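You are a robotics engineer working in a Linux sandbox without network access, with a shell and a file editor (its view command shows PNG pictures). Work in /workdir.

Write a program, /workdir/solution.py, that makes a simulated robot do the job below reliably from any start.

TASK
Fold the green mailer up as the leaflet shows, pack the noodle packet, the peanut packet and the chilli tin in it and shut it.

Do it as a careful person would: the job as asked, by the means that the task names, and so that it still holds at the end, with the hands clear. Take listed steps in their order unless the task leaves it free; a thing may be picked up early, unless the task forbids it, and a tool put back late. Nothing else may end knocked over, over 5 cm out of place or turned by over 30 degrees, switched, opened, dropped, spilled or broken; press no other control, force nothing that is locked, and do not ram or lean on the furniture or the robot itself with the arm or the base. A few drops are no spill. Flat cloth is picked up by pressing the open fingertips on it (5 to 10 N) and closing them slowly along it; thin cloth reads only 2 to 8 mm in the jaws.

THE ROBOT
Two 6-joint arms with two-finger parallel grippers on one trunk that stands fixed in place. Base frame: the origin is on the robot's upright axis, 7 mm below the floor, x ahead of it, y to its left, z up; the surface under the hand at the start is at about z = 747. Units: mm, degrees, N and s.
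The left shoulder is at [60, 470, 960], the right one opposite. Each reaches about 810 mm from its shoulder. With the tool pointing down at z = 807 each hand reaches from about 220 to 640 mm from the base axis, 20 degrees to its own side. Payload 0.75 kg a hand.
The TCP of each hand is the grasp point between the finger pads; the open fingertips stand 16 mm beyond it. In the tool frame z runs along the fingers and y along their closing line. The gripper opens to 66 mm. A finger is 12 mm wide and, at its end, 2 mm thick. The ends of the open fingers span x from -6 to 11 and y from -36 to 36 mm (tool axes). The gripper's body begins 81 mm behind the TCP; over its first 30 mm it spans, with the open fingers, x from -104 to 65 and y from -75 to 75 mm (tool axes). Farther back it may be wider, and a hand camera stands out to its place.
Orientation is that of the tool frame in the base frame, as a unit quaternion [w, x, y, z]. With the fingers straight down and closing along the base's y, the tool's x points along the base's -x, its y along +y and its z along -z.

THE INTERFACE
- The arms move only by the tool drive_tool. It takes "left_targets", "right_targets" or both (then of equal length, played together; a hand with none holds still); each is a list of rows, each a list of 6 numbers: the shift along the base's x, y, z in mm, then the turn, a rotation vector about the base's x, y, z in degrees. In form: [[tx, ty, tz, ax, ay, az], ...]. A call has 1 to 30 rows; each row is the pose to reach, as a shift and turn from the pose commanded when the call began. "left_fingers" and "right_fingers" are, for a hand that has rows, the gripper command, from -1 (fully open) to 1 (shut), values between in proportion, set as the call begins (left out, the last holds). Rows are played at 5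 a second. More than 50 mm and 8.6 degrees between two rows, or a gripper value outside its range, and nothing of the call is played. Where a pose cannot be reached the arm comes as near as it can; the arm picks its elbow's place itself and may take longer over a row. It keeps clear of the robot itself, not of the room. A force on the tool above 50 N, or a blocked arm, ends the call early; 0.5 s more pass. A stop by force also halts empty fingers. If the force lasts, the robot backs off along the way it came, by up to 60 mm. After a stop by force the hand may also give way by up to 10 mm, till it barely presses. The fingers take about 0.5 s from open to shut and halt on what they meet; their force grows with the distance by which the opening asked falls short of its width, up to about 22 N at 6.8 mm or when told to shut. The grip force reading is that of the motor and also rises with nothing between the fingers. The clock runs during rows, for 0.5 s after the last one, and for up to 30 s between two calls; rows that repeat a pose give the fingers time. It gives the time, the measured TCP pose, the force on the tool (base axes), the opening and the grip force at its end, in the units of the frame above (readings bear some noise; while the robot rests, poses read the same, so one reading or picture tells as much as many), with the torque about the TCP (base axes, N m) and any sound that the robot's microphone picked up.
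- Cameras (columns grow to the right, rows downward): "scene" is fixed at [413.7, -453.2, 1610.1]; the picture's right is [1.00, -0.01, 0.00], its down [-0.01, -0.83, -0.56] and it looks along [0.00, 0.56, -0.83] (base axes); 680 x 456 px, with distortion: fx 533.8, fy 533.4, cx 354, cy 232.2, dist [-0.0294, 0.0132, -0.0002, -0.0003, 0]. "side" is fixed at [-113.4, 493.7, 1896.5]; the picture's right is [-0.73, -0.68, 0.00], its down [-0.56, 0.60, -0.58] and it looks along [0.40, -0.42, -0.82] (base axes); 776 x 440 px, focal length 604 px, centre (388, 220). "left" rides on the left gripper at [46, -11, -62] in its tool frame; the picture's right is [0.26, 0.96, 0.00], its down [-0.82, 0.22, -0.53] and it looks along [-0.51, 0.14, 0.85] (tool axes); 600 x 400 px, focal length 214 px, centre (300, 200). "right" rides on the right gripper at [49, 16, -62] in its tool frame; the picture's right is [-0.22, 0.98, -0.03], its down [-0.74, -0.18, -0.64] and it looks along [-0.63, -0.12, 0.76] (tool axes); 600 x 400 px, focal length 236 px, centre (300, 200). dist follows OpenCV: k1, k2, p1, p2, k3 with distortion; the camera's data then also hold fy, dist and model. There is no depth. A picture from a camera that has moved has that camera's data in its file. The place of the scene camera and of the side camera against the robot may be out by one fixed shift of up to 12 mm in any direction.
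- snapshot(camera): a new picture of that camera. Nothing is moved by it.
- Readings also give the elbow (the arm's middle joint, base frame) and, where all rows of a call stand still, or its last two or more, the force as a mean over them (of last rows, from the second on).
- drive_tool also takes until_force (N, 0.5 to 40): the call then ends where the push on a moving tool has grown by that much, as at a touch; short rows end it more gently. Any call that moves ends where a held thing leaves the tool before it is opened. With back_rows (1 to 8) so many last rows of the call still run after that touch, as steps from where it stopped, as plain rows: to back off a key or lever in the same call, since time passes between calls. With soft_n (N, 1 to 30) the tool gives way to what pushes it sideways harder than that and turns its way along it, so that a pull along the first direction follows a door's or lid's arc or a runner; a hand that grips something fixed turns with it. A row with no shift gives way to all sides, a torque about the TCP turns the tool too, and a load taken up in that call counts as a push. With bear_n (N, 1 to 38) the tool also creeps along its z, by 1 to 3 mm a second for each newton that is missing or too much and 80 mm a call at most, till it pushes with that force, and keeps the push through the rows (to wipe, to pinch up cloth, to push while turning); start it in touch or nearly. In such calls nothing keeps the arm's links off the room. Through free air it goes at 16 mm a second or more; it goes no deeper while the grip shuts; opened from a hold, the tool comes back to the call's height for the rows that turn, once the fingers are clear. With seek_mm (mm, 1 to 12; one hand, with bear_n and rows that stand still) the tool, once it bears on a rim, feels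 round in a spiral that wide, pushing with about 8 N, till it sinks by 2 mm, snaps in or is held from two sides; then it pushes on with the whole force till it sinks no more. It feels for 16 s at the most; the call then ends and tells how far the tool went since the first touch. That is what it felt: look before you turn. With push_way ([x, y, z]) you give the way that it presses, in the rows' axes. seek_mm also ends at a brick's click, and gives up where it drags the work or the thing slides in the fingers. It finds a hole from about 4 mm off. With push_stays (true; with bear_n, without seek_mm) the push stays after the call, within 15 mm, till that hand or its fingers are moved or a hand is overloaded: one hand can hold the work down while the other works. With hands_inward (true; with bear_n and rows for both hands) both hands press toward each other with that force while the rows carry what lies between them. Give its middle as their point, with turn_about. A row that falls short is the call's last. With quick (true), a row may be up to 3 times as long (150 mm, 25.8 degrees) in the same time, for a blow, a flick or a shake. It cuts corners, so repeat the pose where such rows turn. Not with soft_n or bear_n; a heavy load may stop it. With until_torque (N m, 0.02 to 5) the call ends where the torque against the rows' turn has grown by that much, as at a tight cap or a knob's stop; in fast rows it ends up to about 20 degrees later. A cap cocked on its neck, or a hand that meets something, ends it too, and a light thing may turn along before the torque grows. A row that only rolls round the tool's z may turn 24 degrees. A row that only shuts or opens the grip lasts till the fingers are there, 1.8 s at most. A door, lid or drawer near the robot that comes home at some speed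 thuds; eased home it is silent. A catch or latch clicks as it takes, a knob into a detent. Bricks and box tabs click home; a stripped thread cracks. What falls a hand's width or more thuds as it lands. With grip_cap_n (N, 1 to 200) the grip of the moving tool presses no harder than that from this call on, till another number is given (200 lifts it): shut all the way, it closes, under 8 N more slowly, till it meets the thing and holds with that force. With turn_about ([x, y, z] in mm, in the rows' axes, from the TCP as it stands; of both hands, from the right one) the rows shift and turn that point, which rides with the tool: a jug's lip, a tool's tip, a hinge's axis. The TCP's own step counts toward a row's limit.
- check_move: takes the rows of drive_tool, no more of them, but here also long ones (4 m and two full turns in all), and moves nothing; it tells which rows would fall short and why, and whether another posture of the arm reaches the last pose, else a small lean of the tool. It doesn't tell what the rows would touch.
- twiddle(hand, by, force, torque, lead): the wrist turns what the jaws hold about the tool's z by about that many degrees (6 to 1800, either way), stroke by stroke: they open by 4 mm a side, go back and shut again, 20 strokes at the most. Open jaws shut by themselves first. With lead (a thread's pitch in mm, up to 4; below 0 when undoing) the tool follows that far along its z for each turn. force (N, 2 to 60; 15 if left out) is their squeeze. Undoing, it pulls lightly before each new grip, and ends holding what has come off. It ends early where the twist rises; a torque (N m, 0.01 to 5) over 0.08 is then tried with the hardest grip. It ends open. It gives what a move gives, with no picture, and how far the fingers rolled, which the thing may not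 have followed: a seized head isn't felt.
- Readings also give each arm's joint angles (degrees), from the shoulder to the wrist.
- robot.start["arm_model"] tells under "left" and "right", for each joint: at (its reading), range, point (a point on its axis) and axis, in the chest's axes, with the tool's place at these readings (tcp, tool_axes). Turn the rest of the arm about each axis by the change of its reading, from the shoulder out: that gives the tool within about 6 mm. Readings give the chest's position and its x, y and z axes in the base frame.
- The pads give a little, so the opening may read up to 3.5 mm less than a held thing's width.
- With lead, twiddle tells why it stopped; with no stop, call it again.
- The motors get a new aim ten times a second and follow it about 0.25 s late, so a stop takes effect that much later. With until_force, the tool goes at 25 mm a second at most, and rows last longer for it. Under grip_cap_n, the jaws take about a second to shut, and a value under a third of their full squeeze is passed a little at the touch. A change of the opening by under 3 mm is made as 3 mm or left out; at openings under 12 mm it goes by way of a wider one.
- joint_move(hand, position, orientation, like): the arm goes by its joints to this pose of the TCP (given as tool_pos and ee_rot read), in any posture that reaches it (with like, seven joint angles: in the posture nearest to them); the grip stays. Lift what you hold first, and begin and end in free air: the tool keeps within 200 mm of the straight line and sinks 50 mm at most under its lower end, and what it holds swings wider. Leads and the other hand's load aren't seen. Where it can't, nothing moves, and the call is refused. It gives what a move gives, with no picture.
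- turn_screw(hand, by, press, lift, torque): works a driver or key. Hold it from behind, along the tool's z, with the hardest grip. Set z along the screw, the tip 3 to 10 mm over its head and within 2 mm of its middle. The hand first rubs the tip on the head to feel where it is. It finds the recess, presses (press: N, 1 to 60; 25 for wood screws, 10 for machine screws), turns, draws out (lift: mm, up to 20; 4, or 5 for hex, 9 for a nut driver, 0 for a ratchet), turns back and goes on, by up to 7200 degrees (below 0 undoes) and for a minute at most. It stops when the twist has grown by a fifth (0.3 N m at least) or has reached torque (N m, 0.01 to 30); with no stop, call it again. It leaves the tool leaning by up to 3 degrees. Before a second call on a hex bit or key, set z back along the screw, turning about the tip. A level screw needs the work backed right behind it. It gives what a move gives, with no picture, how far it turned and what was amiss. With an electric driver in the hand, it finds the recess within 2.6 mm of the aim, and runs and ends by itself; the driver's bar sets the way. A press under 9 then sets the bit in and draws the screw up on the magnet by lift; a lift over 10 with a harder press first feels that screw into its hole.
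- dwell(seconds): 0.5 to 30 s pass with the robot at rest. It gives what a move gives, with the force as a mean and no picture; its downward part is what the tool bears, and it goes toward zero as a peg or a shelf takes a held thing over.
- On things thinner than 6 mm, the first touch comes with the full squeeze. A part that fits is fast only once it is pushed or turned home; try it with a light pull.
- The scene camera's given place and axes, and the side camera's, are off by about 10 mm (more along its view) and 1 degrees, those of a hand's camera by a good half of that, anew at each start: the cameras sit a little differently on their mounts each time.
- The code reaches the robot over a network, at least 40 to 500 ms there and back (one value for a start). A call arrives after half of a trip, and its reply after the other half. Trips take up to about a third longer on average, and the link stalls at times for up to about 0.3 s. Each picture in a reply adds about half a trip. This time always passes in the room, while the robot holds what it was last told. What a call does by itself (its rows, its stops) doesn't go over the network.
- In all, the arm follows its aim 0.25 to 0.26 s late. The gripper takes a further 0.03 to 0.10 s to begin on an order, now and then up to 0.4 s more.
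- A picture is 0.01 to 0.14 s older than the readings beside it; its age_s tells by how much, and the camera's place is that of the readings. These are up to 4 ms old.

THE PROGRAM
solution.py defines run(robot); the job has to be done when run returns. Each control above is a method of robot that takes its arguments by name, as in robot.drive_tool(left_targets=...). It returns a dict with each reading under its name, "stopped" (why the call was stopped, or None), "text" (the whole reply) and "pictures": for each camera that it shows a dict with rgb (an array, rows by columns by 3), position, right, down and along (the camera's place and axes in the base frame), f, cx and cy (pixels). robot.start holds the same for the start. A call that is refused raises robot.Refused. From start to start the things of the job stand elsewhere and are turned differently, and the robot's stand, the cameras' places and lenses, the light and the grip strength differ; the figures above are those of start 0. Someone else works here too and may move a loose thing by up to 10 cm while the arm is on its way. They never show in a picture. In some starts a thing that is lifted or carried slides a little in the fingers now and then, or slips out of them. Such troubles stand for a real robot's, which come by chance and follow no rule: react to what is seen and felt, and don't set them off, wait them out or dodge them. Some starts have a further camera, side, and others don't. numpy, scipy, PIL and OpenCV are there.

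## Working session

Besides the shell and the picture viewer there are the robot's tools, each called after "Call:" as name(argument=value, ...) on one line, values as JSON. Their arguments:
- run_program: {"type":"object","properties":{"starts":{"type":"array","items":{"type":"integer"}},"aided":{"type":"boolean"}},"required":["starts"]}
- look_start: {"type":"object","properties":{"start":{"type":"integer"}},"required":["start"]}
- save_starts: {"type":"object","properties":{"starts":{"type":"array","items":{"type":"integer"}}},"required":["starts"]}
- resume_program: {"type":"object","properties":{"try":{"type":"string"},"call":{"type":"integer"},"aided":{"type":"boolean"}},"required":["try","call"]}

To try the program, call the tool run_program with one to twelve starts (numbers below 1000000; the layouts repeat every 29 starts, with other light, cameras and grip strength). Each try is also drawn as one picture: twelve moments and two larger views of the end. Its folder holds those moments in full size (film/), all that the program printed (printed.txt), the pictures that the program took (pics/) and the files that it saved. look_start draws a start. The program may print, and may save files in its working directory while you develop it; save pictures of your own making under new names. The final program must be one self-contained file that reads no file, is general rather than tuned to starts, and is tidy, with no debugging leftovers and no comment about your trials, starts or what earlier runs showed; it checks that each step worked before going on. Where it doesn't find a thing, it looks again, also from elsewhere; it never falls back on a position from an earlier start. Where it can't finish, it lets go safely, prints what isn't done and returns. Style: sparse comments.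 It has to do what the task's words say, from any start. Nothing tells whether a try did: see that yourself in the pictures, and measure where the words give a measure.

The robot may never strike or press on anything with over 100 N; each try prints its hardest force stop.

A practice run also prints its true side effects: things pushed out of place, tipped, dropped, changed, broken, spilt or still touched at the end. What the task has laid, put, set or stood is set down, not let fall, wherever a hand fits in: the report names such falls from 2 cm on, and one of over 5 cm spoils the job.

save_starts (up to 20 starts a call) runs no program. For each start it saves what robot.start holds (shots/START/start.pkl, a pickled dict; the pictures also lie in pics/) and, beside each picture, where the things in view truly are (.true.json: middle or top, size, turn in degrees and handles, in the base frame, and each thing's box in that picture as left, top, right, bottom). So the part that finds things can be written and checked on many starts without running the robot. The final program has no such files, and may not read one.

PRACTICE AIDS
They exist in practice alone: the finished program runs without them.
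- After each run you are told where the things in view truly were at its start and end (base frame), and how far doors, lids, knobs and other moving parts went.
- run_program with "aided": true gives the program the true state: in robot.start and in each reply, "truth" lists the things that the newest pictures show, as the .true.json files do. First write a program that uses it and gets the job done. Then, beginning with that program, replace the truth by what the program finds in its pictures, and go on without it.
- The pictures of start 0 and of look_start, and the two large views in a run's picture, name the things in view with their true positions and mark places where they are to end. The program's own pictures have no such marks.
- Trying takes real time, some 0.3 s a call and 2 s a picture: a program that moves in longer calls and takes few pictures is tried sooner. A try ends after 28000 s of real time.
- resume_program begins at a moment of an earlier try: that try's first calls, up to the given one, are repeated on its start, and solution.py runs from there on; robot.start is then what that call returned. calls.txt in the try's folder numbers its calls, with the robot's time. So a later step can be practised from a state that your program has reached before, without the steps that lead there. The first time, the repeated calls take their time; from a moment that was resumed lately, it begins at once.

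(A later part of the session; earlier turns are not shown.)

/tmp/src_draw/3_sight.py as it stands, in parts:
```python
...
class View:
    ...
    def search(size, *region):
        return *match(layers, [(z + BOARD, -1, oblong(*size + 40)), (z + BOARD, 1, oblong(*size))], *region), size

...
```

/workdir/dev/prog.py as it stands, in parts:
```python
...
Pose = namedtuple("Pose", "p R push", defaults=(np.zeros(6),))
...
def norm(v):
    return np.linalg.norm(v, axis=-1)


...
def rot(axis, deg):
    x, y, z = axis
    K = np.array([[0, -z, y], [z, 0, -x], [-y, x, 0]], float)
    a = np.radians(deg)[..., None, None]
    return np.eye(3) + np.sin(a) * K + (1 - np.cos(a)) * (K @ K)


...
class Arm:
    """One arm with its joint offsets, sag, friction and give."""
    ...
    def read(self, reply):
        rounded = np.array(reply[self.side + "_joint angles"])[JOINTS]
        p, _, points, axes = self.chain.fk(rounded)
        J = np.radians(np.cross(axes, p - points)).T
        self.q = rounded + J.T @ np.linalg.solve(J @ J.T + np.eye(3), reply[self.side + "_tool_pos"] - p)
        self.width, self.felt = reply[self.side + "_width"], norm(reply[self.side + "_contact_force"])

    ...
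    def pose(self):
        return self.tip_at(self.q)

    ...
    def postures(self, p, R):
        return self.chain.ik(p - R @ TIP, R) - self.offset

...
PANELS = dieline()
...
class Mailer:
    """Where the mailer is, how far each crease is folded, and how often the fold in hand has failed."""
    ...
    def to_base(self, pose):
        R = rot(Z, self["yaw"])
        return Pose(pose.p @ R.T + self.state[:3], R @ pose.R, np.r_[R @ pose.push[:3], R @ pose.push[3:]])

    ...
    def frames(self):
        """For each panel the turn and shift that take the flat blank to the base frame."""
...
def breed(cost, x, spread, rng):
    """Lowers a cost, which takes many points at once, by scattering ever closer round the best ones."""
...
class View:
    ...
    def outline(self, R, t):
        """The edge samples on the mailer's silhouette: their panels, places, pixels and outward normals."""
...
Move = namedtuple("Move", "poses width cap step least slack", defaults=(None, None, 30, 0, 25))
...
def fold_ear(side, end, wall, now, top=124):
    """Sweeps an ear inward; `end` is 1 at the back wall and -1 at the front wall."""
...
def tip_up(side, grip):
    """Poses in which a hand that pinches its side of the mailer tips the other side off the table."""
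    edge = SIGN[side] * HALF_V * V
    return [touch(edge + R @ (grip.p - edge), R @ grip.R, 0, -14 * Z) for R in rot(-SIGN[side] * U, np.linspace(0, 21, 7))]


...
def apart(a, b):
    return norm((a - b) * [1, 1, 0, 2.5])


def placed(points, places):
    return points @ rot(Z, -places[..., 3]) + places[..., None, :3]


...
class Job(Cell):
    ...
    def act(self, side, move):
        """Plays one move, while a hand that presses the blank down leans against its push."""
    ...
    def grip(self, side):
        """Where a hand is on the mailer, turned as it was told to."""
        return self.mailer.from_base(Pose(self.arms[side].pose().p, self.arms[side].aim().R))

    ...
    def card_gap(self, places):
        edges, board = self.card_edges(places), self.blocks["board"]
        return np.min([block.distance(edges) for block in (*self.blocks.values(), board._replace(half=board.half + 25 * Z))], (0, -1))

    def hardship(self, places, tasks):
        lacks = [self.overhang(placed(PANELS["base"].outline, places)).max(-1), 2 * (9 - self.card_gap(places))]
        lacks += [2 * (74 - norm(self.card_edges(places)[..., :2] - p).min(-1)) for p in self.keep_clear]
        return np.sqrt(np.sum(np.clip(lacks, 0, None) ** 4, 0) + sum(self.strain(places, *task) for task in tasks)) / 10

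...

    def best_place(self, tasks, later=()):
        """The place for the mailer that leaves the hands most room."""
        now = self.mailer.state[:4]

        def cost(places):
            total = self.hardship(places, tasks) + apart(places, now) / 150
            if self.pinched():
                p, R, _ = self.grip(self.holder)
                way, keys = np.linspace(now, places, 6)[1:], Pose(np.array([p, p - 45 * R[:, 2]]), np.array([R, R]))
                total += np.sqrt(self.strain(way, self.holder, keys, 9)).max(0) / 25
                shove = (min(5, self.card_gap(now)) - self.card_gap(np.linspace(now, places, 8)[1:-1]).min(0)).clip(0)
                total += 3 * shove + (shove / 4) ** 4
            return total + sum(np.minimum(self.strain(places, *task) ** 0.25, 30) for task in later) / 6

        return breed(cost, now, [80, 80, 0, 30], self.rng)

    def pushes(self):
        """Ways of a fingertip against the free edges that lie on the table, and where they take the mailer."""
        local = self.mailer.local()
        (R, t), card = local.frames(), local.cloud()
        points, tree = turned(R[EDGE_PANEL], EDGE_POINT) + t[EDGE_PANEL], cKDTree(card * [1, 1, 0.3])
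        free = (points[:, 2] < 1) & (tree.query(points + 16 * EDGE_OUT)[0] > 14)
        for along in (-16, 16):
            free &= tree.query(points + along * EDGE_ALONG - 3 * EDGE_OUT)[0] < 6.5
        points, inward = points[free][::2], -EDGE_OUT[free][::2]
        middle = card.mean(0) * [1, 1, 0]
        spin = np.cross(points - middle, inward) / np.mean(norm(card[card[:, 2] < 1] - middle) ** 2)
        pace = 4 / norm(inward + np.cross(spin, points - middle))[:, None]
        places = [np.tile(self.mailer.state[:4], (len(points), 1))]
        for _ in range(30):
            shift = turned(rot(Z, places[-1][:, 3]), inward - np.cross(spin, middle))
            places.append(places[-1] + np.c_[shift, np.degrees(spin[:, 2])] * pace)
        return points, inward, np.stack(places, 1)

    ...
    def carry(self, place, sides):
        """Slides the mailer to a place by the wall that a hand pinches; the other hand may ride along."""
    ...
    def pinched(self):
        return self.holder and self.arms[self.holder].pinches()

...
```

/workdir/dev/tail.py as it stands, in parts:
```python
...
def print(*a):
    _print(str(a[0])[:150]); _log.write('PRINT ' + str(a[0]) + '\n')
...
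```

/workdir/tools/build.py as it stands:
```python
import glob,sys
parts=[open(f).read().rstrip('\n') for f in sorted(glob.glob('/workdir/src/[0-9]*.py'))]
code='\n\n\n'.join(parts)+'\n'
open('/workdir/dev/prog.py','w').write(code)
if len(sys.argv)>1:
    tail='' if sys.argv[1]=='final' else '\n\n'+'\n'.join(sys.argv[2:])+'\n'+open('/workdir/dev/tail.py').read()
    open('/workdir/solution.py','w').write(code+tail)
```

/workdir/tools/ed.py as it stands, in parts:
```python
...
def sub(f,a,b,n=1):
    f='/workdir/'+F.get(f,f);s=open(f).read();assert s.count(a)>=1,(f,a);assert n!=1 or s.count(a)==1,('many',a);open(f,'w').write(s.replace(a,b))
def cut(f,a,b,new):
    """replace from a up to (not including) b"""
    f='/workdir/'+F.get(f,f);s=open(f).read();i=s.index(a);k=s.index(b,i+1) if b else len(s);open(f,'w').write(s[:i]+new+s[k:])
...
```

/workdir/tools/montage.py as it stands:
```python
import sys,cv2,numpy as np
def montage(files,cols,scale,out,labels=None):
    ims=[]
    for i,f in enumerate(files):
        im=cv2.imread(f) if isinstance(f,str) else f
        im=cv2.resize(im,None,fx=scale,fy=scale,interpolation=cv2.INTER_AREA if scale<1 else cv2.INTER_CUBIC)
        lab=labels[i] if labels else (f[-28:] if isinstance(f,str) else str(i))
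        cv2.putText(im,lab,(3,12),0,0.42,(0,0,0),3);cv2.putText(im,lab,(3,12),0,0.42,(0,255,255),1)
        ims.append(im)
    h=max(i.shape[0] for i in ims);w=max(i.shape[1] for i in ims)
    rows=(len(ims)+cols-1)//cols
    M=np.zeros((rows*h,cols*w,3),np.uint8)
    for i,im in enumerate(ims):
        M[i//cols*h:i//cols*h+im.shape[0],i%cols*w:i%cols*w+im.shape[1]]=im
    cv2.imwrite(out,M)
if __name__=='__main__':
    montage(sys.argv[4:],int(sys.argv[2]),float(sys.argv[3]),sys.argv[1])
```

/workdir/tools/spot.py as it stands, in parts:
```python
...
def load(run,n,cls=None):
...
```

```bash
cd /workdir && sed -n '/STEP 4/,/STEP 5/p' runs/164_start95/log.txt | grep "look\|PRINT\|PLACE\|STEP\|small"  | cut -c1-150; cat tools/dry.py; cat tools/why.py
```

```text
#566 857s STEP 4 locking the left side
#571 864s look (419,-264,745,21) d(2,1,0,0) err(0,-1,0,0) back:79/82
#576 870s look (419,-263,745,21) d(0,0,0,-0) err(0,-1,0,0) back:77/82
#583 878s look (420,-264,745,21) d(1,-1,0,0) err(0,0,0,1) front:87/85 back:77/87
#583 878s PLACE (508,-105,745,-17)
#583 878s PLACE (390,-262,745,2)
PRINT locking the left side: the right hand does not reach [ 426. -349.  755.]
#595 895s look (422,-264,745,22) d(2,1,0,1) err(0,0,0,0) Louter:-0/1 Ltop:2/0 Linner:-1/0 Lwing:6/1
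#599 895s look (422,-264,745,22) d(0,0,0,0) err(0,0,0,0)
#603 899s look (422,-264,745,22) d(0,0,0,-0) err(0,0,0,0)
#610 907s look (421,-265,745,22) d(0,-1,0,-0) err(0,0,0,-0)
#610 907s PLACE (536,-26,745,-13)
#610 907s PLACE (497,-93,745,-21)
#616 920s look (491,-95,745,-17) d(-6,-3,0,4) err(1,0,0,0)
#622 924s look (497,-92,745,-21) d(0,1,0,-0) err(1,0,0,0) back:82/85
#630 935s look (496,-92,745,-21) d(0,0,0,0) err(1,0,0,0) Louter:22/17
#633 941s PLACE (547,-12,745,-16)
#638 948s look (548,-15,745,-17) d(2,-3,0,-0) err(1,1,0,1)
#651 967s look (549,-16,745,-17) d(0,0,0,-0) err(1,0,0,0)
#662 983s look (549,-16,745,-17) d(0,0,0,0) err(0,0,0,1)
#662 983s STEP 5 locking the right side
"""kinematic dry run of the whole job on saved starts"""
import os;os.environ['OMP_NUM_THREADS']=os.environ['OPENBLAS_NUM_THREADS']='1'
import sys,pickle,time,traceback;sys.path[:0]=['/workdir/tools','/workdir/dev']
import prog
from prog import *
np.set_printoptions(precision=0,suppress=True,linewidth=200)
class Mock:
    class Refused(Exception):pass
    def __init__(s,st):s.start=st
def why(s,tasks,lim=9):
    o=[]
    for i,(h,mv) in enumerate(tasks):
        a=s.arms[h];q,room=a.ease(*s.mailer.to_base(key_poses(mv))[:2]);q=q[room.argmax()];m,r=a.balls(q,mv[0].width)
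        if room.max()<lim:
            L=np.minimum(q-a.chain.low,a.chain.high-q).min(0);o.append(f"{i}:{'j%d'%L.argmin() if L.min()<=room.max()+6 else 'far'}{room.max():.0f}")
        for k,b in s.blocks.items():
            g=(b.distance(m)-r).min()
            if g<lim:o.append(f'{i}:{k[:4]}{g:.0f}')
    for k in('leaflet','board'):
        g=s.blocks[k].distance(s.mailer.cloud()).min()
        if g<lim:o.append(f'card:{k[:4]}{g:.0f}')
    return ' '.join(o)
class Dry(Job):
    t=0;hops=0
    def swing(s,side,q,push=np.zeros(6)):
        a=s.arms[side];s.t+=1.2+np.abs(q-a.q).max()/100;s.hops+=1;a.q=q;a.rest()
    def play(s,paths,widths=None,cap=None):
        s.t+=len(s.rows(paths))*.2+.8;s.clicks+=2
        for h,p in paths.items():
            a=s.arms[h];a.note(a.commands(p)[-1]);a.q=a.q_aim
        for h,w in (widths or {}).items():s.arms[h].width=58 if cap and cap<5 else 42 if cap==5 else max(w,9*(h=='right' or s.mailer.from_base(s.arms[h].pose()).p[2]<60))
    def look(s,*k):s.looks=getattr(s,'looks',0)+1;return []
    def calibrate(s):
        s.first_sight(list(s.first.values()));s.park('left');s.park('right')
        s.seek(GOODS,GOODS);s.survey()
    def nudge(s,place):
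        b=s.mailer.state[:4].copy();r=super().nudge(place);m=s.mailer.state
        s.k+=1 if r else .1;m[:4]+=s.rng.normal(size=4)*[1,1,0,.4]*(1.5+.08*apart(m[:4],b))*r;return r
    def carry(s,place,h):s.k+=10*len(h);super().carry(place,h)
    def make_room(s,*t,**k):
        b=s.mailer.state[:4].copy();s.k=0;super().make_room(*t,**k);m=s.mailer.state;w=why(s,t,5)
        s.out.append((f"{s.k:g}>{m[0]:.0f},{m[1]:.0f},{m[3]:.0f}" if (b!=m[:4]).any() or s.k else '-')+(f'({w})' if w else ''))
    def view(s,name):return None
    def spot(s,view,good,*a):
        t=s.tr[{'c':'tin','p':'peanut','n':'noodle'}[good.name[0]]];s.blocks[good.name]=Block(np.r_[t['centre'][:2],s.mailer['z']+BOARD+THICK/2-1.6],rot(Z,t['yaw']*(good is not TIN)),np.r_[t['size'][:2],THICK]/2)
    def best_grasp(s,good,b):
        g=super().best_grasp(good,b);a=s.arms['left'];q,room=a.ease(np.array([g.p,g.p+75*Z]),np.array([g.R]*2));gap=s.gauge('left')(q[0],2*b.half[1]+14)[1].min((0,1))[1:]
        s.out.append(f"[{good.name[0]} l{np.degrees(np.arcsin(BERTHS[good.name].R[2,0])-np.arcsin(g.R[2,0])):.0f} t{np.degrees(g.R[2,1]):.0f}"+(f" r{room.max():.0f}" if room.max()<6 else '')+(f" {(['arm','card']+list(s.blocks))[gap.argmin()][:4]}{gap.min():.0f}" if gap.min()<2 else '')+']');return g
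def one(n):
    j=Dry(Mock(pickle.load(open(f'/workdir/shots/{n}/start.pkl','rb'))));j.tr=pickle.load(open('/workdir/shots/goods.pkl','rb'))[n][3];j.out=[];t0=time.time();prog.print=lambda *a:j.out.append('<'+str(a[0])[:70]+'>')
    try:
        for name,f in j.steps()[:int(os.environ.get("UPTO",99))]:f();j.out.append('/')
    except Stuck as e:j.out.append(f'STUCK {name}: {e}')
    return f"{n} "+' '.join(j.out)+f" | {j.t:.0f}s {j.hops}h cpu{time.time()-t0:.0f}"
if __name__=='__main__':
    from multiprocessing import Pool
    N=[int(a) for a in sys.argv[1:]] or range(29)
    for r in Pool(2).imap(one,N):print(re.sub(r'\[. l-?\d t-?\d\] |(?<= )- ','',r)[:600],flush=True)
import sys; sys.path.insert(0,'/workdir/tools')
from spot import *
def why(j,place,side,moves):
    side,keys,width=sketches([(side,moves)])[0]
    arm=j.arms[side]
    q, room = arm.ease(placed(keys.p, place), rot(Z, place[..., 3:]) @ keys.R)
    middles, radii = arm.balls(q[0], width)
    p,R=placed(keys.p, place), rot(Z, place[..., 3:]) @ keys.R
    reach = arm.chain.length - norm(p - R @ (TIP + arm.chain.hand) - arm.chain.shoulder).max(-1)
    return f"room{room} reach {reach:.0f} q{q[room.argmax(),-1]} "+' '.join(f"{k[:4]}{(b.distance(middles)-radii).min():.0f}" for k,b in j.blocks.items() if (b.distance(middles)-radii).min()<30)
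if __name__=='__main__':
  for run,n in (('160_start42',70),('160_start57',73),('160_start37',109),('160_start52',66),('160_start45',57)):
    j=load(run,n);print(run,j.mailer.state[:4],j.grip('left').p)
    for f in PRISES:print('  ',why(j,j.mailer.state[:4],*f.hold.task(j.mailer)))
```

```bash
cd /workdir && cat > tools/plan.py <<'E'
"""top view of a job's state"""
import sys;sys.path[:0]=['/workdir/tools']
from spot import *
def plan(j,places=(),S=.7):
    im=np.full((int(700*S),int(1000*S),3),255,np.uint8);P=lambda p:np.round(np.stack([(500-p[...,1])*S,(850-p[...,0])*S],-1)).astype(np.int32)
    for k,b in j.blocks.items():
        c=np.array(list(product((-1,1),repeat=3)))*b.half@b.R.T+b.middle
        if k=='leaflet':c=c[c[:,2]<900]
        cv2.polylines(im,[cv2.convexHull(P(c))],True,(0,100,200),1)
    cv2.polylines(im,[P(np.c_[j.table[1],j.table[0]])],False,(150,150,150))
    for i,pl in enumerate([j.mailer.state[:4],*places]):
        R,t=Mailer(np.r_[pl,j.mailer.state[4:]]).frames()
        for k,p in enumerate(PANELS.values()):cv2.polylines(im,[P(p.outline@R[k].T+t[k])],True,[(0,150,0),(200,0,0),(200,0,200),(0,0,200)][i%4],1)
    return im
E
cat > /tmp/a.py <<'E'
import sys;sys.path[:0]=['/workdir/tools']
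from plan import *
ims=[plan(load('164_start95',n)) for n in (610,622,662,735)]
cv2.imwrite('/workdir/view/a.png',np.vstack([np.hstack(ims[:2]),np.hstack(ims[2:])]))
j=load('164_start95',662);print(j.blocks['board'])
E
python3 /tmp/a.py; grep -n "small =" runs/164_start95/log.txt | cut -c1-250 | head -4;  grep -n "small =" runs/160_start37/log.txt | cut -c1-250 | head -4; python3 tools/views.py 164_start95 620 636 660 730; cp view/a.png view/b.png;  python3 /tmp/a.py
```

```text
Block(middle=array([383. , 109. , 743.7]), R=array([[ 0.1,  1. ,  0. ],
       [-1. ,  0.1,  0. ],
       [ 0. ,  0. ,  1. ]]), half=array([140. ,  70. ,   8.5]))
1:#0 0s STEP 0 finding the things M=435,-279,747,-8,0 noodle=402,5,764,-175,0 peanut=404,108,763,-27,0 chilli=361,186,763,-172,0 small =375,113,750,5,0
539:#739 1107s   go1 l(-228,96,166) e(0,0,-1) L(1,-1,0) w66 small =399,250,750,21,0
548:#749 1123s   l(-180,277,9) e(1,1,4) L(4,-2,-12) w60 noodle=455,152,764,-160,0 peanut=431,252,763,-12,0 chilli=369,316,763,-157,0 small =401,249,750,20,0
562:#762 1139s   l(-177,282,9) e(1,1,4) L(4,-2,-14) w50 M=541,28,747,-1,0 noodle=459,149,764,-161,0 peanut=436,250,763,-13,0 small =408,247,750,19,0
17:#35 52s   go1 l(-103,155,171) e(0,-1,-0) L(-10,14,4) w66 small =375,113,750,5,0
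489:#631 1075s   go1 l(-274,113,219) e(0,-1,0) L(0,0,1) w66 small =405,237,750,23,0
544:#682 1153s   l(-210,257,9) e(0,0,4) L(7,-2,-15) w60 noodle=466,142,764,-157,0 peanut=437,240,763,-9,0 chilli=372,301,763,-154,0 small =408,236,750,23,0
561:#700 1177s   l(-212,255,9) e(-1,2,3) L(5,-2,-12) w55 M=547,17,747,-8,0 noodle=469,140,764,-158,0 peanut=441,238,763,-9,0 small =412,234,750,23,0
Block(middle=array([383. , 109. , 743.7]), R=array([[ 0.1,  1. ,  0. ],
       [-1. ,  0.1,  0. ],
       [ 0. ,  0. ,  1. ]]), half=array([140. ,  70. ,   8.5]))
```

View /workdir/view/a.png

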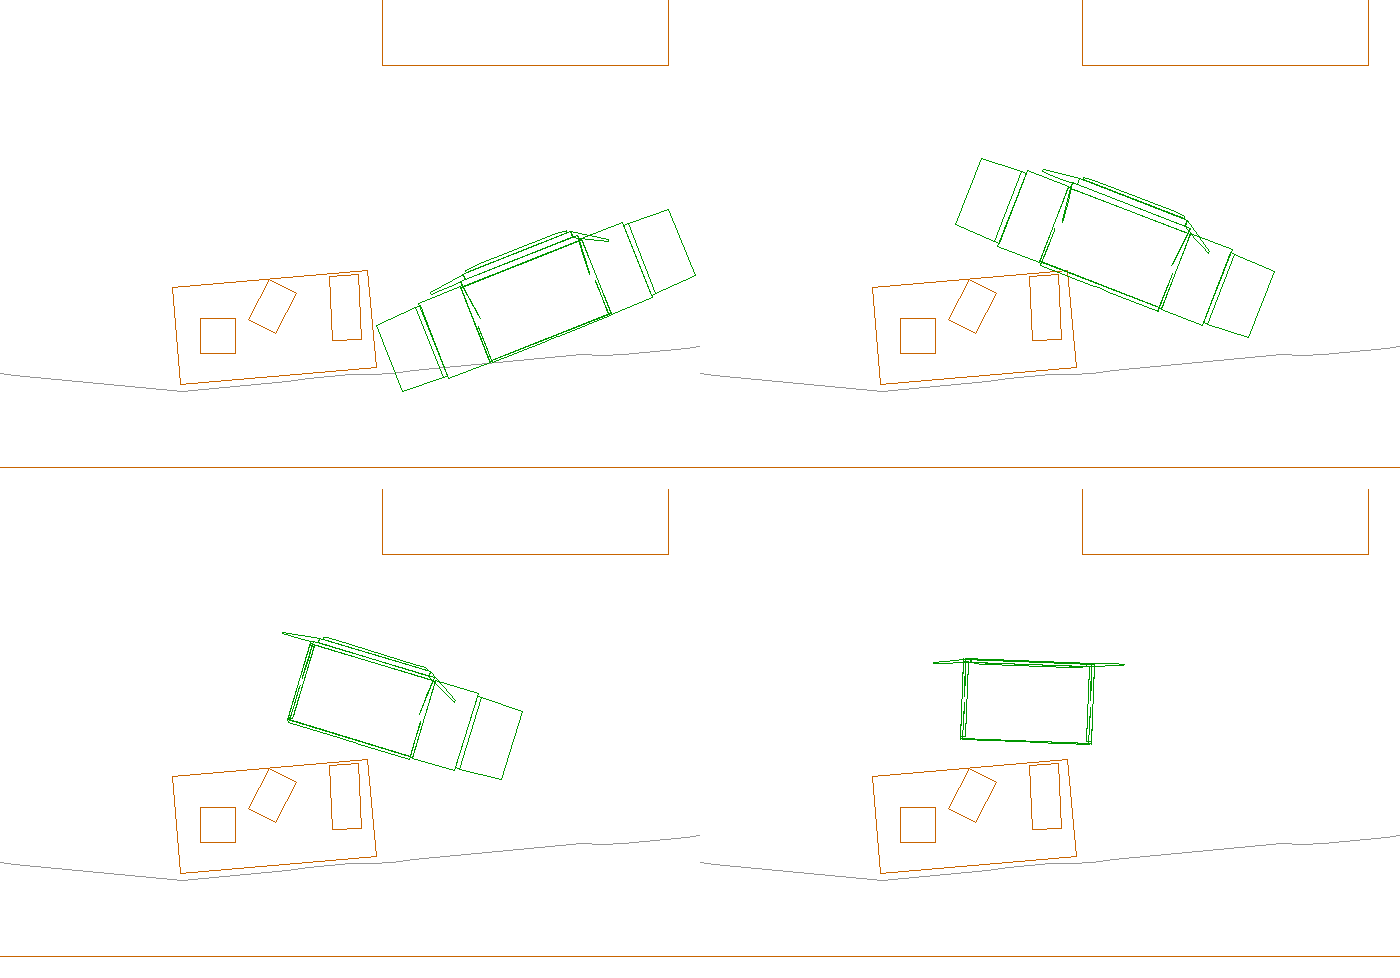

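View /workdir/view/b.png

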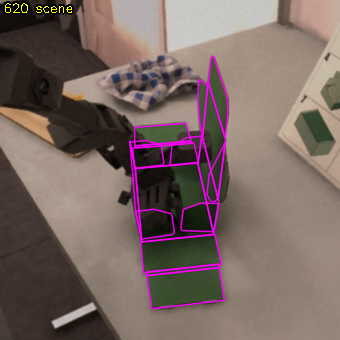

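```bash
cd /workdir && cat src/1_arms.py
```

```text
"""Folds the green mailer, packs the three goods in it and shuts it.

Units are mm, degrees and N. The mailer's frame has its origin in the middle of the base panel,
u toward the lid and v to the left. A hand's pose is that of its shut fingertips.
"""
import re
from collections import namedtuple
from contextlib import suppress
from itertools import product

import cv2
import numpy as np
from scipy.signal import fftconvolve
from scipy.spatial import cKDTree
from scipy.spatial.distance import cdist
from scipy.spatial.transform import Rotation

X, Y, Z = np.eye(3)
U, V = X, Y
SIGN = {"left": 1, "right": -1}
OTHER = {"left": "right", "right": "left"}
Pose = namedtuple("Pose", "p R push", defaults=(np.zeros(6),))


class Stuck(Exception):
    """A step cannot go on."""


def sin(deg):
    return np.sin(np.radians(deg))


def cos(deg):
    return np.cos(np.radians(deg))


def atan2(y, x):
    return np.degrees(np.arctan2(y, x))


def norm(v):
    return np.linalg.norm(v, axis=-1)


def unit(v):
    return v / (norm(v)[..., None] + 1e-12)


def rot(axis, deg):
    x, y, z = axis
    K = np.array([[0, -z, y], [z, 0, -x], [-y, x, 0]], float)
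    a = np.radians(deg)[..., None, None]
    return np.eye(3) + np.sin(a) * K + (1 - np.cos(a)) * (K @ K)


def turned(R, v):
    return (R @ np.asarray(v)[..., None])[..., 0]


def expm(deg):
    return rot(unit(deg), norm(deg))


def logm(R):
    return Rotation.from_matrix(R).as_rotvec(degrees=True)


def ori(azimuth, tilt, roll):
    """Fingers tilted from straight down toward an azimuth; at roll 0 they close on a level line."""
    return rot(Z, azimuth) @ rot(Y, -tilt) @ rot(Z, roll) @ np.diag([-1.0, 1, -1])


def touch(point, R, finger=0, force=(0, 0, 0)):
    """The pose in which the fingertip that is `finger` mm along the closing line pushes on a point."""
    lever = R[:, 1] * finger
    return Pose(np.asarray(point, float) - lever, R, np.r_[force, np.cross(lever, force)])


def between(a, b, step, turn):
    w = logm(b.R @ a.R.T)
    n = int(max(1, np.ceil(norm(b.p - a.p) / step), np.ceil(norm(w) / turn)))
    return [Pose(a.p + (b.p - a.p) * k, expm(w * k) @ a.R, a.push + (b.push - a.push) * k)
            for k in np.arange(1, n + 1) / n]


# ---------------------------------------------------------------- arms

JOINTS = [0, 1, 3, 4, 5, 6]
TIP = np.array([3.5, 0.0, 15.5])
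STIFFNESS = np.radians([70e3, 175e3, 240e3, 60e3, 135e3, 14e3])
FRICTION = np.array([0.26, 0.66, 0.42, 0.2, 0.15, 0.35])
SAG = np.array([[0, 3.6, 0, 0, 0, 0], [0, 1.45, 1.8, 0, 0, 0], [0, 0.9, 0.9, 2.6, 1.9, 0], [0, 0, 0, 0, 0, -1.8]])

# Balls (x, y, z, radius) about the TCP that cover a finger and the rest of the hand.
FINGER = np.array([(3.5, 1, 11, 5), (3.5, 2, 1, 8), (-2, 5, -12, 9), (9, 5, -12, 9), (-6, 10, -28, 12),
                   (13, 10, -28, 12), (-9, 15, -46, 16), (16, 15, -46, 16), (-7, 20, -65, 18), (14, 20, -65, 18)])
PALM = np.array([(x, y, -88, 19) for x in (-9, 22) for y in range(-60, 61, 30)]
                + [(-92, 0, -108, 24), (-92, 0, -130, 24), (-70, 0, -108, 24), (-50, 0, -128, 26)]
                + [(0, 0, z, 38) for z in (-130, -165, -200)])


class Chain:
    """The kinematics of one arm; every method takes arrays of postures or poses too."""

    def __init__(self, start, side):
        model = start["arm_model"][side]
        origin = np.array(start["chest position"])
        self.at = np.array(model["at"])[JOINTS]
        self.low, self.high = np.array(model["range"])[JOINTS].T
        self.points = np.array(model["point"])[JOINTS] + origin
        self.axes = unit(np.array(model["axis"])[JOINTS])
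        self.tcp = np.array(model["tcp"]) + origin
        self.R = Rotation.from_matrix(np.array(model["tool_axes"]).T).as_matrix()
        tcp, self.level, points, axes = self.fk(np.array([0, 0, 90.0, 0, 0, 0]))
        self.shoulder = points[1]
        self.upper, self.fore = points[2] - points[1], points[4] - points[2]
        self.length = norm(self.upper) + norm(self.fore)
        self.hand = (tcp - points[4]) @ self.level
        self.signs = np.sign(axes[range(6), [2, 1, 1, 0, 1, 0]])

    def fk(self, q):
        """The TCP's place and axes, and a point on each joint's axis and its direction."""
        R, t = np.broadcast_to(np.eye(3), q.shape[:-1] + (3, 3)), np.zeros(3)
        points, axes = [], []
        for j, (point, axis) in enumerate(zip(self.points, self.axes)):
            points.append(R @ point + t)
            axes.append(R @ axis)
            R = R @ rot(axis, q[..., j] - self.at[j])
            t = points[-1] - R @ point
        return R @ self.tcp + t, R @ self.R, np.stack(points, -2), np.stack(axes, -2)

    def steps(self, a, b):
        """How many rows it takes from one posture to another."""
        ends = [Pose(*self.fk(q)[:2]) for q in (a, b)]
        return max(len(between(*ends, 45, 8)), int(abs(b[3] - a[3]) / 7) + 1)

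    def ik(self, p, R):
        """Both postures of the wrist, along the first axis."""
        w = p - R @ self.hand - self.shoulder
        a, b, c = norm(self.upper), norm(self.fore), norm(w)
        yaw, rise = atan2(w[..., 1], w[..., 0]), np.arcsin(w[..., 2] / c)
        upper = rise + np.arccos(np.clip((a * a + c * c - b * b) / (2 * a * c), -1, 1))
        fore = rise - np.arccos(np.clip((b * b + c * c - a * a) / (2 * b * c), -1, 1))
        lift = atan2(self.upper[2], self.upper[0]) - np.degrees(upper)
        pitch = atan2(self.fore[2], self.fore[0]) - np.degrees(fore)
        M = np.swapaxes(rot(Z, yaw) @ rot(Y, pitch), -1, -2) @ R @ self.level.T
        bend = np.degrees(np.arccos(np.clip(M[..., 0, 0], -1, 1)))
        return self.signs * np.array([
            np.stack([yaw, lift, 90 + pitch - lift, atan2(s * M[..., 1, 0], -s * M[..., 2, 0]), s * bend,
                      atan2(s * M[..., 0, 1], s * M[..., 0, 2])], -1) for s in (1, -1)])


class Arm:
    """One arm with its joint offsets, sag, friction and give."""

    def __init__(self, start, side):
        self.side = side
        self.chain = Chain(start, side)
        self.offset = np.zeros(6)
        self.carried = np.zeros((0, 4))
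        self.overloads = 0
        self.read(start)
        self.rest()
        p, R = self.chain.fk(self.q)[:2]
        self.lens = (np.array(start["pictures"][side]["position"]) - p) @ R

    def read(self, reply):
        rounded = np.array(reply[self.side + "_joint angles"])[JOINTS]
        p, _, points, axes = self.chain.fk(rounded)
        J = np.radians(np.cross(axes, p - points)).T
        self.q = rounded + J.T @ np.linalg.solve(J @ J.T + np.eye(3), reply[self.side + "_tool_pos"] - p)
        self.width, self.felt = reply[self.side + "_width"], norm(reply[self.side + "_contact_force"])

    def note(self, state):
        self.q_aim, self.q_cmd, self.lead, self.push = state

    def rest(self):
        self.note((self.q, self.q - self.sag(self.q), np.zeros(6), np.zeros(6)))

    def pinches(self):
        return 0.5 < self.width < 25

    def wrist(self):
        return int(self.q[4] * self.chain.signs[4] < 0)

    def sag(self, q):
        p, R, points, axes = self.chain.fk(q)
        links = [points[2] - points[1], points[4] - points[2], p - points[4], 100 * R[:, 0]]
        return np.sum(np.cross(links, -1e-3 * Z) @ axes.T * SAG, 0)

    def give(self, q, push):
        p, R, points, axes = self.chain.fk(q)
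        return (np.cross(axes, p + R @ TIP - points) @ push[:3] + axes @ push[3:]) / STIFFNESS

    def digs(self, q, way):
        """Whether the drag on a fingertip that slides along the table wedges it against the table."""
        p, R, points, axes = self.chain.fk(q)
        lever = np.cross(axes, p + R @ TIP - points)
        return lever[:, 2] / STIFFNESS @ lever @ (way - 0.02 * Z) > 0

    def load(self):
        """The force with which the hand pushes, from how far its joints trail their aims."""
        p, R, points, axes = self.chain.fk(self.q)
        lever = np.cross(axes, p + R @ TIP - points) / (STIFFNESS * FRICTION)[:, None]
        trail = self.q_aim + self.give(self.q_aim, self.push) - self.q
        return np.linalg.lstsq(lever, trail / FRICTION, rcond=None)[0]

    def tip_at(self, q):
        p, R = self.chain.fk(q + self.offset)[:2]
        return Pose(p + R @ TIP, R)

    def pose(self):
        return self.tip_at(self.q)

    def aim(self):
        return self.tip_at(self.q_aim)._replace(push=self.push)

    def postures(self, p, R):
        return self.chain.ik(p - R @ TIP, R) - self.offset

    def ease(self, p, R):
        """For each posture of the wrist, the joint path through the poses and its room to the joints' limits."""
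        q = np.unwrap(self.postures(p, R), period=360, axis=-2)
        room = np.minimum(q - self.chain.low, self.chain.high - q).min(-2)
        rolls = np.maximum(room[..., [3, 5]].min(-1), (12 - 1.5 * np.abs(q[..., 4]).min(-1)).clip(-10))
        reach = self.chain.length - norm(p - R @ (TIP + self.chain.hand) - self.chain.shoulder).max(-1)
        return q, np.minimum(np.minimum(rolls, reach / 2), room[..., [0, 1, 2, 4]].min(-1))

    def solve(self, pose, near):
        """The posture for a pose; at gimbal lock or a joint's limit the hand's direction gives way a little."""
        limits = self.chain.low + 1.5, self.chain.high - 1.5
        q, stiff, rest = near.clip(*limits), np.full(6, 0.05), near
        for _ in range(6):
            p, R, points, axes = self.chain.fk(q + self.offset)
            tip, inside = p + R @ TIP, q.clip(*limits)
            stiff, rest = np.where(q == inside, stiff, 30), np.where(q == inside, rest, inside)
            J = np.vstack([np.radians(np.cross(axes, tip - points)).T, axes.T, np.diag(stiff)])
            error = np.r_[pose.p - tip, logm(pose.R @ R.T), stiff * (rest - q)]
            q = q + np.linalg.lstsq(J, error, rcond=None)[0].clip(-15, 15)
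        if norm(error[:6]) > 9:
            raise Stuck(f"the {self.side} hand does not reach {np.round(pose.p)}")
        return q

    def follow(self, poses):
        """The joint path through the poses that goes on from the present posture."""
        path = [(self.q_aim, self.push)]
        for pose in poses:
            path.append((self.solve(pose, path[-1][0]), pose.push))
        return path[1:]

    def commands(self, path):
        """Motor aims that lead each joint by its friction and hold it up against its sag."""
        out, lead = [], self.lead
        at = self.q_aim + self.give(self.q_aim, self.push) if self.push.any() else self.q
        for q, push in path:
            free = q + self.give(q, push)
            moves = np.abs(free - at) > 0.04
            lead, at = np.where(moves, np.sign(free - at), lead), np.where(moves, free, at)
            out.append((q, (free - self.sag(q) + lead * FRICTION).clip(self.chain.low + 0.3, self.chain.high - 0.3), lead, push))
        return out

    def balls(self, q, width=None):
        """Middles and radii of balls that cover the fingers, the hand, its load and the arm."""
        p, R, points, _ = self.chain.fk(q + self.offset)
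        finger = FINGER + [0, (self.width if width is None else width) / 2, 0, 0]
        hand = np.vstack([finger, finger * [1, -1, 1, 1], PALM, [*self.lens - 8 * Z, 25], self.carried])
        shares = np.linspace(0, 0.84, 6)[:, None]
        links = [points[..., [a], :] * (1 - shares) + points[..., [b], :] * shares for a, b in ((2, 4), (2, 1))]
        middles = [p[..., None, :] + hand[:, :3] @ np.swapaxes(R, -1, -2), links[0], links[1][..., 1:4, :]]
        return np.concatenate(middles, -2), np.r_[hand[:, 3], np.full(9, 48.0)]


class Body:
    """Drives both arms along joint paths."""

    def __init__(self, robot):
        self.robot = robot
        self.arms = {side: Arm(robot.start, side) for side in SIGN}
        self.clicks = 0

    def take(self, reply):
        self.clicks += str(reply.get("heard")).count("click")
        for arm in self.arms.values():
            arm.read(reply)
        return reply

    def swing(self, side, q, push=np.zeros(6)):
        """Goes to a posture on a straight line in joint space."""
        arm = self.arms[side]
        state = arm.commands([(q, push)])[0]
        p, R = arm.chain.fk(state[1])[:2]
        try:
            reply = self.take(self.robot.joint_move(
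                hand=side, position=p.tolist(), like=np.insert(state[1], 2, 0).tolist(),
                orientation=np.roll(Rotation.from_matrix(R).as_quat(), 1).tolist()))
        except self.robot.Refused:
            return self.play({side: [(k, push) for k in np.linspace(arm.q_aim, q, int(norm(q - arm.q_aim) / 4) + 2)]})
        if reply["stopped"]:
            for arm in self.arms.values():
                arm.rest()
            raise Stuck(f"the {side} arm met something")
        arm.note(state)

    def rows(self, paths):
        """For each row and hand the state that it leads to, in steps that the robot's solver can follow."""
        count = max(map(len, paths.values()))
        plans = {s: self.arms[s].commands(path + path[-1:] * (count - len(path))) for s, path in paths.items()}
        rows, last = [], {s: self.arms[s].q_cmd for s in plans}
        for i in range(count):
            goals = {s: plan[i][1] for s, plan in plans.items()}
            parts = max(self.arms[s].chain.steps(last[s], goals[s]) for s in plans)
            for k in np.arange(1, parts + 1) / parts:
                rows.append({s: (plan[i][0], last[s] + k * (goals[s] - last[s]), *plan[i][2:]) for s, plan in plans.items()})
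            last = goals
        return rows

    def drive(self, rows, **args):
        """Plays rows in one call; tells how many were played and what ended it early."""
        for s in rows[0]:
            p, R = self.arms[s].chain.fk(np.array([self.arms[s].q_cmd] + [row[s][1] for row in rows]))[:2]
            args[s + "_targets"] = np.c_[p[1:] - p[0], logm(R[1:] @ R[0].T)].tolist()
        try:
            reply = self.take(self.robot.drive_tool(**args))
        except self.robot.Refused as refusal:
            raise Stuck(refusal) from None
        stopped = reply["stopped"] or "".join(reply[key] for key in reply if "out of reach" in key)
        played = int(re.findall(r"\d+|$", stopped)[0] or 1) if stopped else len(rows)
        for s, state in rows[:played][-1].items():
            self.arms[s].note(state)
        for s in self.arms if reply["stopped"] else rows[0] if stopped else ():
            self.arms[s].rest()
            self.arms[s].overloads += f"{s} hand): the force" in stopped
        return played, stopped

    def play(self, paths, widths=None, cap=None):
        """Plays joint paths, a row a point; the jaws go to `widths` with at most the force `cap`."""
        rows, halts = self.rows(paths), 0
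        still = {s: [(arm.q_aim, arm.push)] for s, arm in self.arms.items()}
        args = {s + "_fingers": float(np.clip(1 - w / 33, -1, 1)) for s, w in (widths or {}).items()}
        if args:
            args["grip_cap_n"] = cap or 200
        while rows:
            played, stopped = self.drive(rows[:30], **args)
            last, rows, args, halts = rows[-1:], rows[played:], {}, halts + bool(stopped)
            if halts > 3 or stopped and not re.search("left the tool|from this posture", stopped):
                raise Stuck(stopped)
            if stopped:
                rows = self.rows({**still, **{s: [row[s][::3] for row in rows or last] for s in last[0]}})
```

```bash
cd /workdir && grep -B3 "does not reach" runs/16[04]*/log.txt | cut -c1-170; cat > /tmp/a.py <<'E'
import sys;sys.path[:0]=['/workdir/tools']
from spot import *
import re
for run in ('164_start95','164_start110'):
    L=open(f'/workdir/runs/{run}/log.txt').read();m=re.search(r'#(\d+) \d+s PLACE \((.*)\)\nPRINT.*does not reach',L)
    if not m:continue
    j=load(run,int(m[1]));place=np.array(eval(m[2]),float);now=j.mailer.state[:4];a=j.arms['right'];g=j.grip('right');print(a.q)
    for k in np.linspace(now,place,5):print(a.postures(*Mailer(k).to_base(g)[:2]).ravel())
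E
python3 /tmp/a.py
```

```text
runs/164_start110/log.txt-#346 561s   go2 l(0,254,111) e(0,-1,1) L(-4,11,2) w48
runs/164_start110/log.txt-#347 565s   l(0,248,36) e(0,-1,0) L(-2,6,4) w0
runs/164_start110/log.txt-#347 565s   r(7,-92,5) e(0,0,-0) L(-10,-3,-16) w2
runs/164_start110/log.txt:PRINT locking the left side: the right hand does not reach [ 401. -266.  739.]
--
runs/164_start115/log.txt-#263 507s   l(87,116,14) e(0,-1,5) L(-1,2,0) w0 Lbe=-5
runs/164_start115/log.txt-#265 517s   l(22,73,20) e(-2,0,2) L(-1,5,0) w0 Lbe=124
runs/164_start115/log.txt-#265 517s   l(22,73,20) e(-2,0,2) L(-1,5,0) w0
runs/164_start115/log.txt:PRINT folding the left back ear: the left hand does not reach [423. -51. 770.]
--
runs/164_start95/log.txt-#583 878s look (420,-264,745,21) d(1,-1,0,0) err(0,0,0,1) front:87/85 back:77/87
runs/164_start95/log.txt-#583 878s PLACE (508,-105,745,-17)
runs/164_start95/log.txt-#583 878s PLACE (390,-262,745,2)
runs/164_start95/log.txt:PRINT locking the left side: the right hand does not reach [ 426. -349.  755.]
[ 18.6  24.9 127.  -14.5   2.3  13. ]
[  18.6   24.9  126.8  -10.5    2.7    8.9   18.6   24.9  126.8  169.5    2.2 -171.1]
[  20.5   23.6  129.9 -115.7    5.8  120.    20.5   23.6  129.9   64.3   -1.   -60. ]
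[  22.6   22.4  132.7 -113.7    9.2  124.3   22.6   22.4  132.7   66.3   -4.4  -55.7]
[  25.    21.4  135.2 -110.    12.5  127.3   25.    21.4  135.2   70.    -7.7  -52.7]
[  27.7   20.5  137.4 -105.6   15.6  129.8   27.7   20.5  137.4   74.4  -10.8  -50.2]
```

```bash
cd /workdir && cat > /tmp/a.py <<'E'
import sys;sys.path[:0]=['/workdir/tools']
from spot import *
class P(Job):
    def play(s,paths,*a):
        for h,p in paths.items():print(h,np.array([k[0] for k in p])[:,3:].round().astype(int).tolist())
def t(f):
    try:f()
    except Stuck as e:print(e)
S=Arm.solve
def solve(s,pose,near):
    try:return S(s,pose,near)
    except Stuck:print('from',near,'to',s.postures(*pose[:2]).ravel());raise
Arm.solve=solve
j=load('164_start95',583,P);t(lambda:j.carry(np.array([390,-262,745,2.]),['right','left'][:1]) if setattr(j,'give_way',lambda *a:0) is None else 0)
j=load('164_start110',347,P);t(lambda:j.act('right',Move(tip_up('right',j.grip('right')))))
j=load('164_start115',265,P);t(lambda:j.act('left',fold_ear('left',1,j.mailer['back'],0)[2]))
E
python3 /tmp/a.py
```

```text
from [ 20.   20.8 132.4 -10.6   4.6  16.3] to [  25.6   20.4  135.7 -105.1   12.9  123.7   25.6   20.4  135.7   74.9   -8.1  -56.3]
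the right hand does not reach [ 414. -350.  755.]
from [ 32.6  25.1 130.6  35.7  -2.1 -26.7] to [  27.7   25.7  132.9  136.4   11.9 -130.4   27.7   25.7  132.9  -43.6  -10.5   49.6]
the right hand does not reach [ 401. -266.  739.]
from [55.8 50.8 78.2 -2.4  4.5 -8.6] to [ 52.4  47.2  85.1  81.6   8.7 -95.8  52.4  47.2  85.1 -98.4  -8.3  84.2]
the left hand does not reach [423. -51. 770.]
```

```bash
cd /workdir && cat > /tmp/e.py <<'E'
import sys;sys.path[:0]=['/workdir/tools']
from ed import *
sub(A,"def solve(self, pose, near):","def solve(self, pose, near, may_roll=True):")
sub(A,"""        if norm(error[:6]) > 9:
""","""        if norm(error[:6]) > 7 and abs(q[4]) < 10 and may_roll:
            return self.solve(pose, min(self.postures(pose.p, pose.R), key=lambda exact: norm(exact - near)), False)
        if norm(error[:6]) > 9:
""")
cut(J,"    def best_place(","    def pushes(",'''    def way(self, places, bulges, count):
        """Places along bent ways from where the mailer is."""
        now, share = self.mailer.state[:4], np.linspace(0, 1, count)[:, None]
        return now + share * (places - now)[..., None, :] + 4 * share * (1 - share) * bulges[..., None, :]

    def toil(self, places, bulges):
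        """What the ways cost the hand that carries the mailer, and what they cost in shoving things aside."""
        now, (p, R, _), way = self.mailer.state[:4], self.grip(self.holder), self.way(places, bulges, 11)
        points = (placed(p[None], way[..., ::2, :])[..., 0, :] - now[:3]) @ rot(Z, now[3])
        strain = self.strain(now, self.holder, Pose(points, rot(Z, way[..., ::2, 3] - now[3]) @ R), 9)
        shove = (min(5, self.card_gap(now)) - self.card_gap(way[..., 1:-1, :]).min(-1)).clip(0)
        return np.array([np.sqrt(strain) / 25 + apart(bulges, 0) / 100, shove + (shove / 4) ** 4])

    def detour(self, place):
        return breed(lambda bulges: self.toil(place, bulges).sum(0), np.zeros(4), [50, 50, 0, 18], self.rng)

    def best_place(self, tasks, later=()):
        """The place for the mailer that leaves the hands most room and that it can be taken to."""
        now, straight, spread = self.mailer.state[:4], np.zeros(4), [80, 80, 0, 30]

        def cost(places, weights=(1, 0)):
            total = self.hardship(places, tasks) + apart(places, now) / 150
            if self.pinched():
                p, R, _ = self.grip(self.holder)
                total += np.sqrt(self.strain(places, self.holder, Pose(np.array([p, p - 45 * R[:, 2]]), np.array([R, R])), 9)) / 25
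                total += weights @ self.toil(places, straight)
            return total + sum(np.minimum(self.strain(places, *task) ** 0.25, 30) for task in later) / 6

        place = breed(cost, now, spread, self.rng)
        if self.pinched() and self.toil(place, straight)[1] > 5 < self.toil(place, self.detour(place))[1]:
            return breed(lambda places: cost(places, (1, 1)), now, spread, self.rng)
        return place

''')
sub(J,"""        now = self.mailer.state[:4]
        way = np.array([now, *np.linspace(now, place, int(apart(place, now) / 14) + 2) + [0, 0, 4, 0], place])
""","""        now, bulge = self.mailer.state[:4], self.detour(place)
        way = np.array([now, *self.way(place, bulge, int(apart(place, now) / 14 + apart(bulge, 0) / 7) + 2) + [0, 0, 4, 0], place])
""")
E
cat tools/ed.py; python3 /tmp/e.py; python3 tools/build.py; python3 /tmp/a.py; time python3 tools/dry.py 8 5
```

```text
F=dict(A='src/1_arms.py',O='src/2_model.py',S='src/3_sight.py',M='src/4_moves.py',C='src/5_cell.py',J='src/6_job.py',T='dev/tail.py')
def sub(f,a,b,n=1):
    f='/workdir/'+F.get(f,f);s=open(f).read();assert s.count(a)>=1,(f,a);assert n!=1 or s.count(a)==1,('many',a);open(f,'w').write(s.replace(a,b))
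def cut(f,a,b,new):
    """replace from a up to (not including) b"""
    f='/workdir/'+F.get(f,f);s=open(f).read();i=s.index(a);k=s.index(b,i+1) if b else len(s);open(f,'w').write(s[:i]+new+s[k:])
A,O,S,M,C,J,T='AOSMCJT'
right [[-14, 3, 12], [-14, 3, 12], [-14, 3, 16], [-6, 3, 12], [39, -5, -27], [65, -8, -47], [76, -11, -52], [75, -11, -50]]
right [[-14, 3, 12], [-14, 3, 12], [-14, 3, 12], [-14, 3, 12]]
8 / 2.1>395,-268,12(1:j1-7) 1>392,-258,9(1:j14) -(1:j14) 0.1>392,-258,9 / 10>459,-253,14(1:j1-1 card:boar4) / 10>412,-258,18 -(0:j1-1 0:nood-3) 10>397,-258,7(0:j13) 10>438,-229,45 10>396,-262,8 / 10>522,-95,-6 20>531,-1,-4 / 10>550,10,-27 10>537,-17,-18 / 10>534,40,-1 / 10>410,-126,5 / 10>401,-134,1 / | 812s 127h cpu86
5 / 3>335,-215,10 1>335,-218,4(card:boar5) 10>339,-223,4 / 10>386,-234,13 / 10>361,-255,10 10>401,-238,8 10>375,-256,33 10>403,-227,18 / 10>324,-220,3 20>325,-132,-7 / 10>337,-125,-16 10>351,-129,-12 / 10>358,-100,-16 [p l14 t-0] / 10>381,-112,-3 / / | 777s 110h cpu67Traceback (most recent call last):
  File "/tmp/a.py", line 15, in <module>
    j=load('164_start110',347,P);t(lambda:j.act('right',Move(tip_up('right',j.grip('right')))))
                                 ~^^^^^^^^^^^^^^^^^^^^^^^^^^^^^^^^^^^^^^^^^^^^^^^^^^^^^^^^^^^^^
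  File "/tmp/a.py", line 7, in t
    try:f()
        ~^^
  File "/tmp/a.py", line 15, in <lambda>
    j=load('164_start110',347,P);t(lambda:j.act('right',Move(tip_up('right',j.grip('right')))))
                                          ~~~~~^^^^^^^^^^^^^^^^^^^^^^^^^^^^^^^^^^^^^^^^^^^^^^^
  File "/workdir/dev/prog.py", line 1519, in act
    paths = {side: arm.follow(poses[1:])}
                   ~~~~~~~~~~^^^^^^^^^^^
  File "/workdir/dev/prog.py", line 250, in follow
    path.append((self.solve(pose, path[-1][0]), pose.push))
                 ~~~~~~~~~~^^^^^^^^^^^^^^^^^^^
  File "/tmp/a.py", line 11, in solve
    try:return S(s,pose,near)
               ~^^^^^^^^^^^^^
  File "/workdir/dev/prog.py", line 241, in solve
    return self.solve(pose, min(self.postures(pose.p, pose.R), key=lambda exact: norm(exact - near)), False)
           ~~~~~~~~~~^^^^^^^^^^^^^^^^^^^^^^^^^^^^^^^^^^^^^^^^^^^^^^^^^^^^^^^^^^^^^^^^^^^^^^^^^^^^^^^^^^^^^^^
TypeError: solve() takes 3 positional arguments but 4 were given

real	1m26.954s
user	2m29.451s
sys	0m3.176s
```

```bash
cd /workdir && python3 - <<'E'
import re
s=open('tools/dry.py').read()
s=s.replace("    def make_room(s,*t,**k):","""    def detour(s,place):
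        b=super().detour(place)
        if sys._getframe(1).f_code.co_name=='carry' and (apart(b,0)>10 or s.toil(place,b).sum()>5):s.out.append(f'<bulge{b} toil{s.toil(place,0*b)}{s.toil(place,b)}>'.replace('. ',',').replace(' ','').replace('.]',']'))
        return b
    def make_room(s,*t,**k):""")
open('tools/dry.py','w').write(s)
E
sed -i 's/def solve(s,pose,near):/def solve(s,pose,near,*a):/; s/S(s,pose,near)/S(s,pose,near,*a)/' /tmp/a.py; python3 /tmp/a.py; python3 tools/dry.py 8 4 21 28; python3 tools/build.py dev NOSIDE=1
```

```text
right [[-14, 3, 12], [-14, 3, 12], [-14, 3, 16], [-6, 3, 12], [39, -5, -27], [65, -8, -47], [76, -11, -52], [75, -11, -50]]
right [[-14, 3, 12], [-14, 3, 12], [-14, 3, 12], [-14, 3, 12]]
right [[75, -8, -67], [64, -5, -56], [49, -2, -41], [36, -2, -27], [-44, -10, 50], [-51, -14, 56], [-57, -18, 61]]
left [[-40, 17, 49], [-42, 13, 49], [-35, 8, 35], [-17, 4, 12], [59, 9, -71], [72, 9, -86], [90, 10, -105]]
the left hand was held off its way
8 / 2.1>395,-268,12(1:j1-7) 1>392,-258,9(1:j14) -(1:j14) 0.1>392,-258,9 / 10>459,-253,14(1:j1-1 card:boar4) / 10>412,-258,18 -(0:j1-1 0:nood-3) 10>397,-258,7(0:j13) <bulge[-16,-14,0,3]toil[0,46][0,0]> 10>438,-229,45 10>396,-262,8 / <bulge[16,-54,0,-15]toil[0,7279][1,0]> 10>522,-95,-6 20>531,-1,-4 / 10>550,10,-27 10>537,-17,-18 / 10>534,40,-1 / <bulge[66,-55,0,4]toil[0,7279][1,0]> 10>410,-126,5 / 10>401,-134,1 / | 812s 127h cpu89
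4 / 1>244,-269,5 10>299,-234,-7 10>299,-234,-2 / 10>380,-238,2 / 10>349,-267,10(0:j15 0:nood5) 10>413,-246,11(0:j14) 10>314,-285,18 10>342,-253,1 / 10>311,-227,-1 20>314,-128,-1 / 10>334,-117,-16 10>349,-110,-12 / 10>377,-114,-42(2:j12 card:boar4) / 10>380,-122,-43 10>375,-110,-4 / / | 777s 105h cpu75
21 / 3>376,-187,12(card:boar4) 1>377,-194,10 10>369,-213,2 / 10>431,-194,13 / 10>374,-195,-1 10>418,-224,16 10>413,-207,12 10>401,-222,36 10>412,-201,20 / 10>378,-192,6 20>369,-105,-4 / / 10>377,-67,-12 / 10>371,-64,-8 / / | 823s 131h cpu78
28 / 2.1>372,-198,-3(1:j11) 0.1>372,-198,-3 10>393,-197,-2 / 10>457,-202,10 / 10>406,-208,7 10>422,-224,17 10>432,-196,16 / 10>443,-143,23 20>419,-81,6 / 10>414,-77,-2 / 10>421,-63,-20 / 10>404,-74,-4 / 10>401,-99,-7 / | 805s 123h cpu88
```

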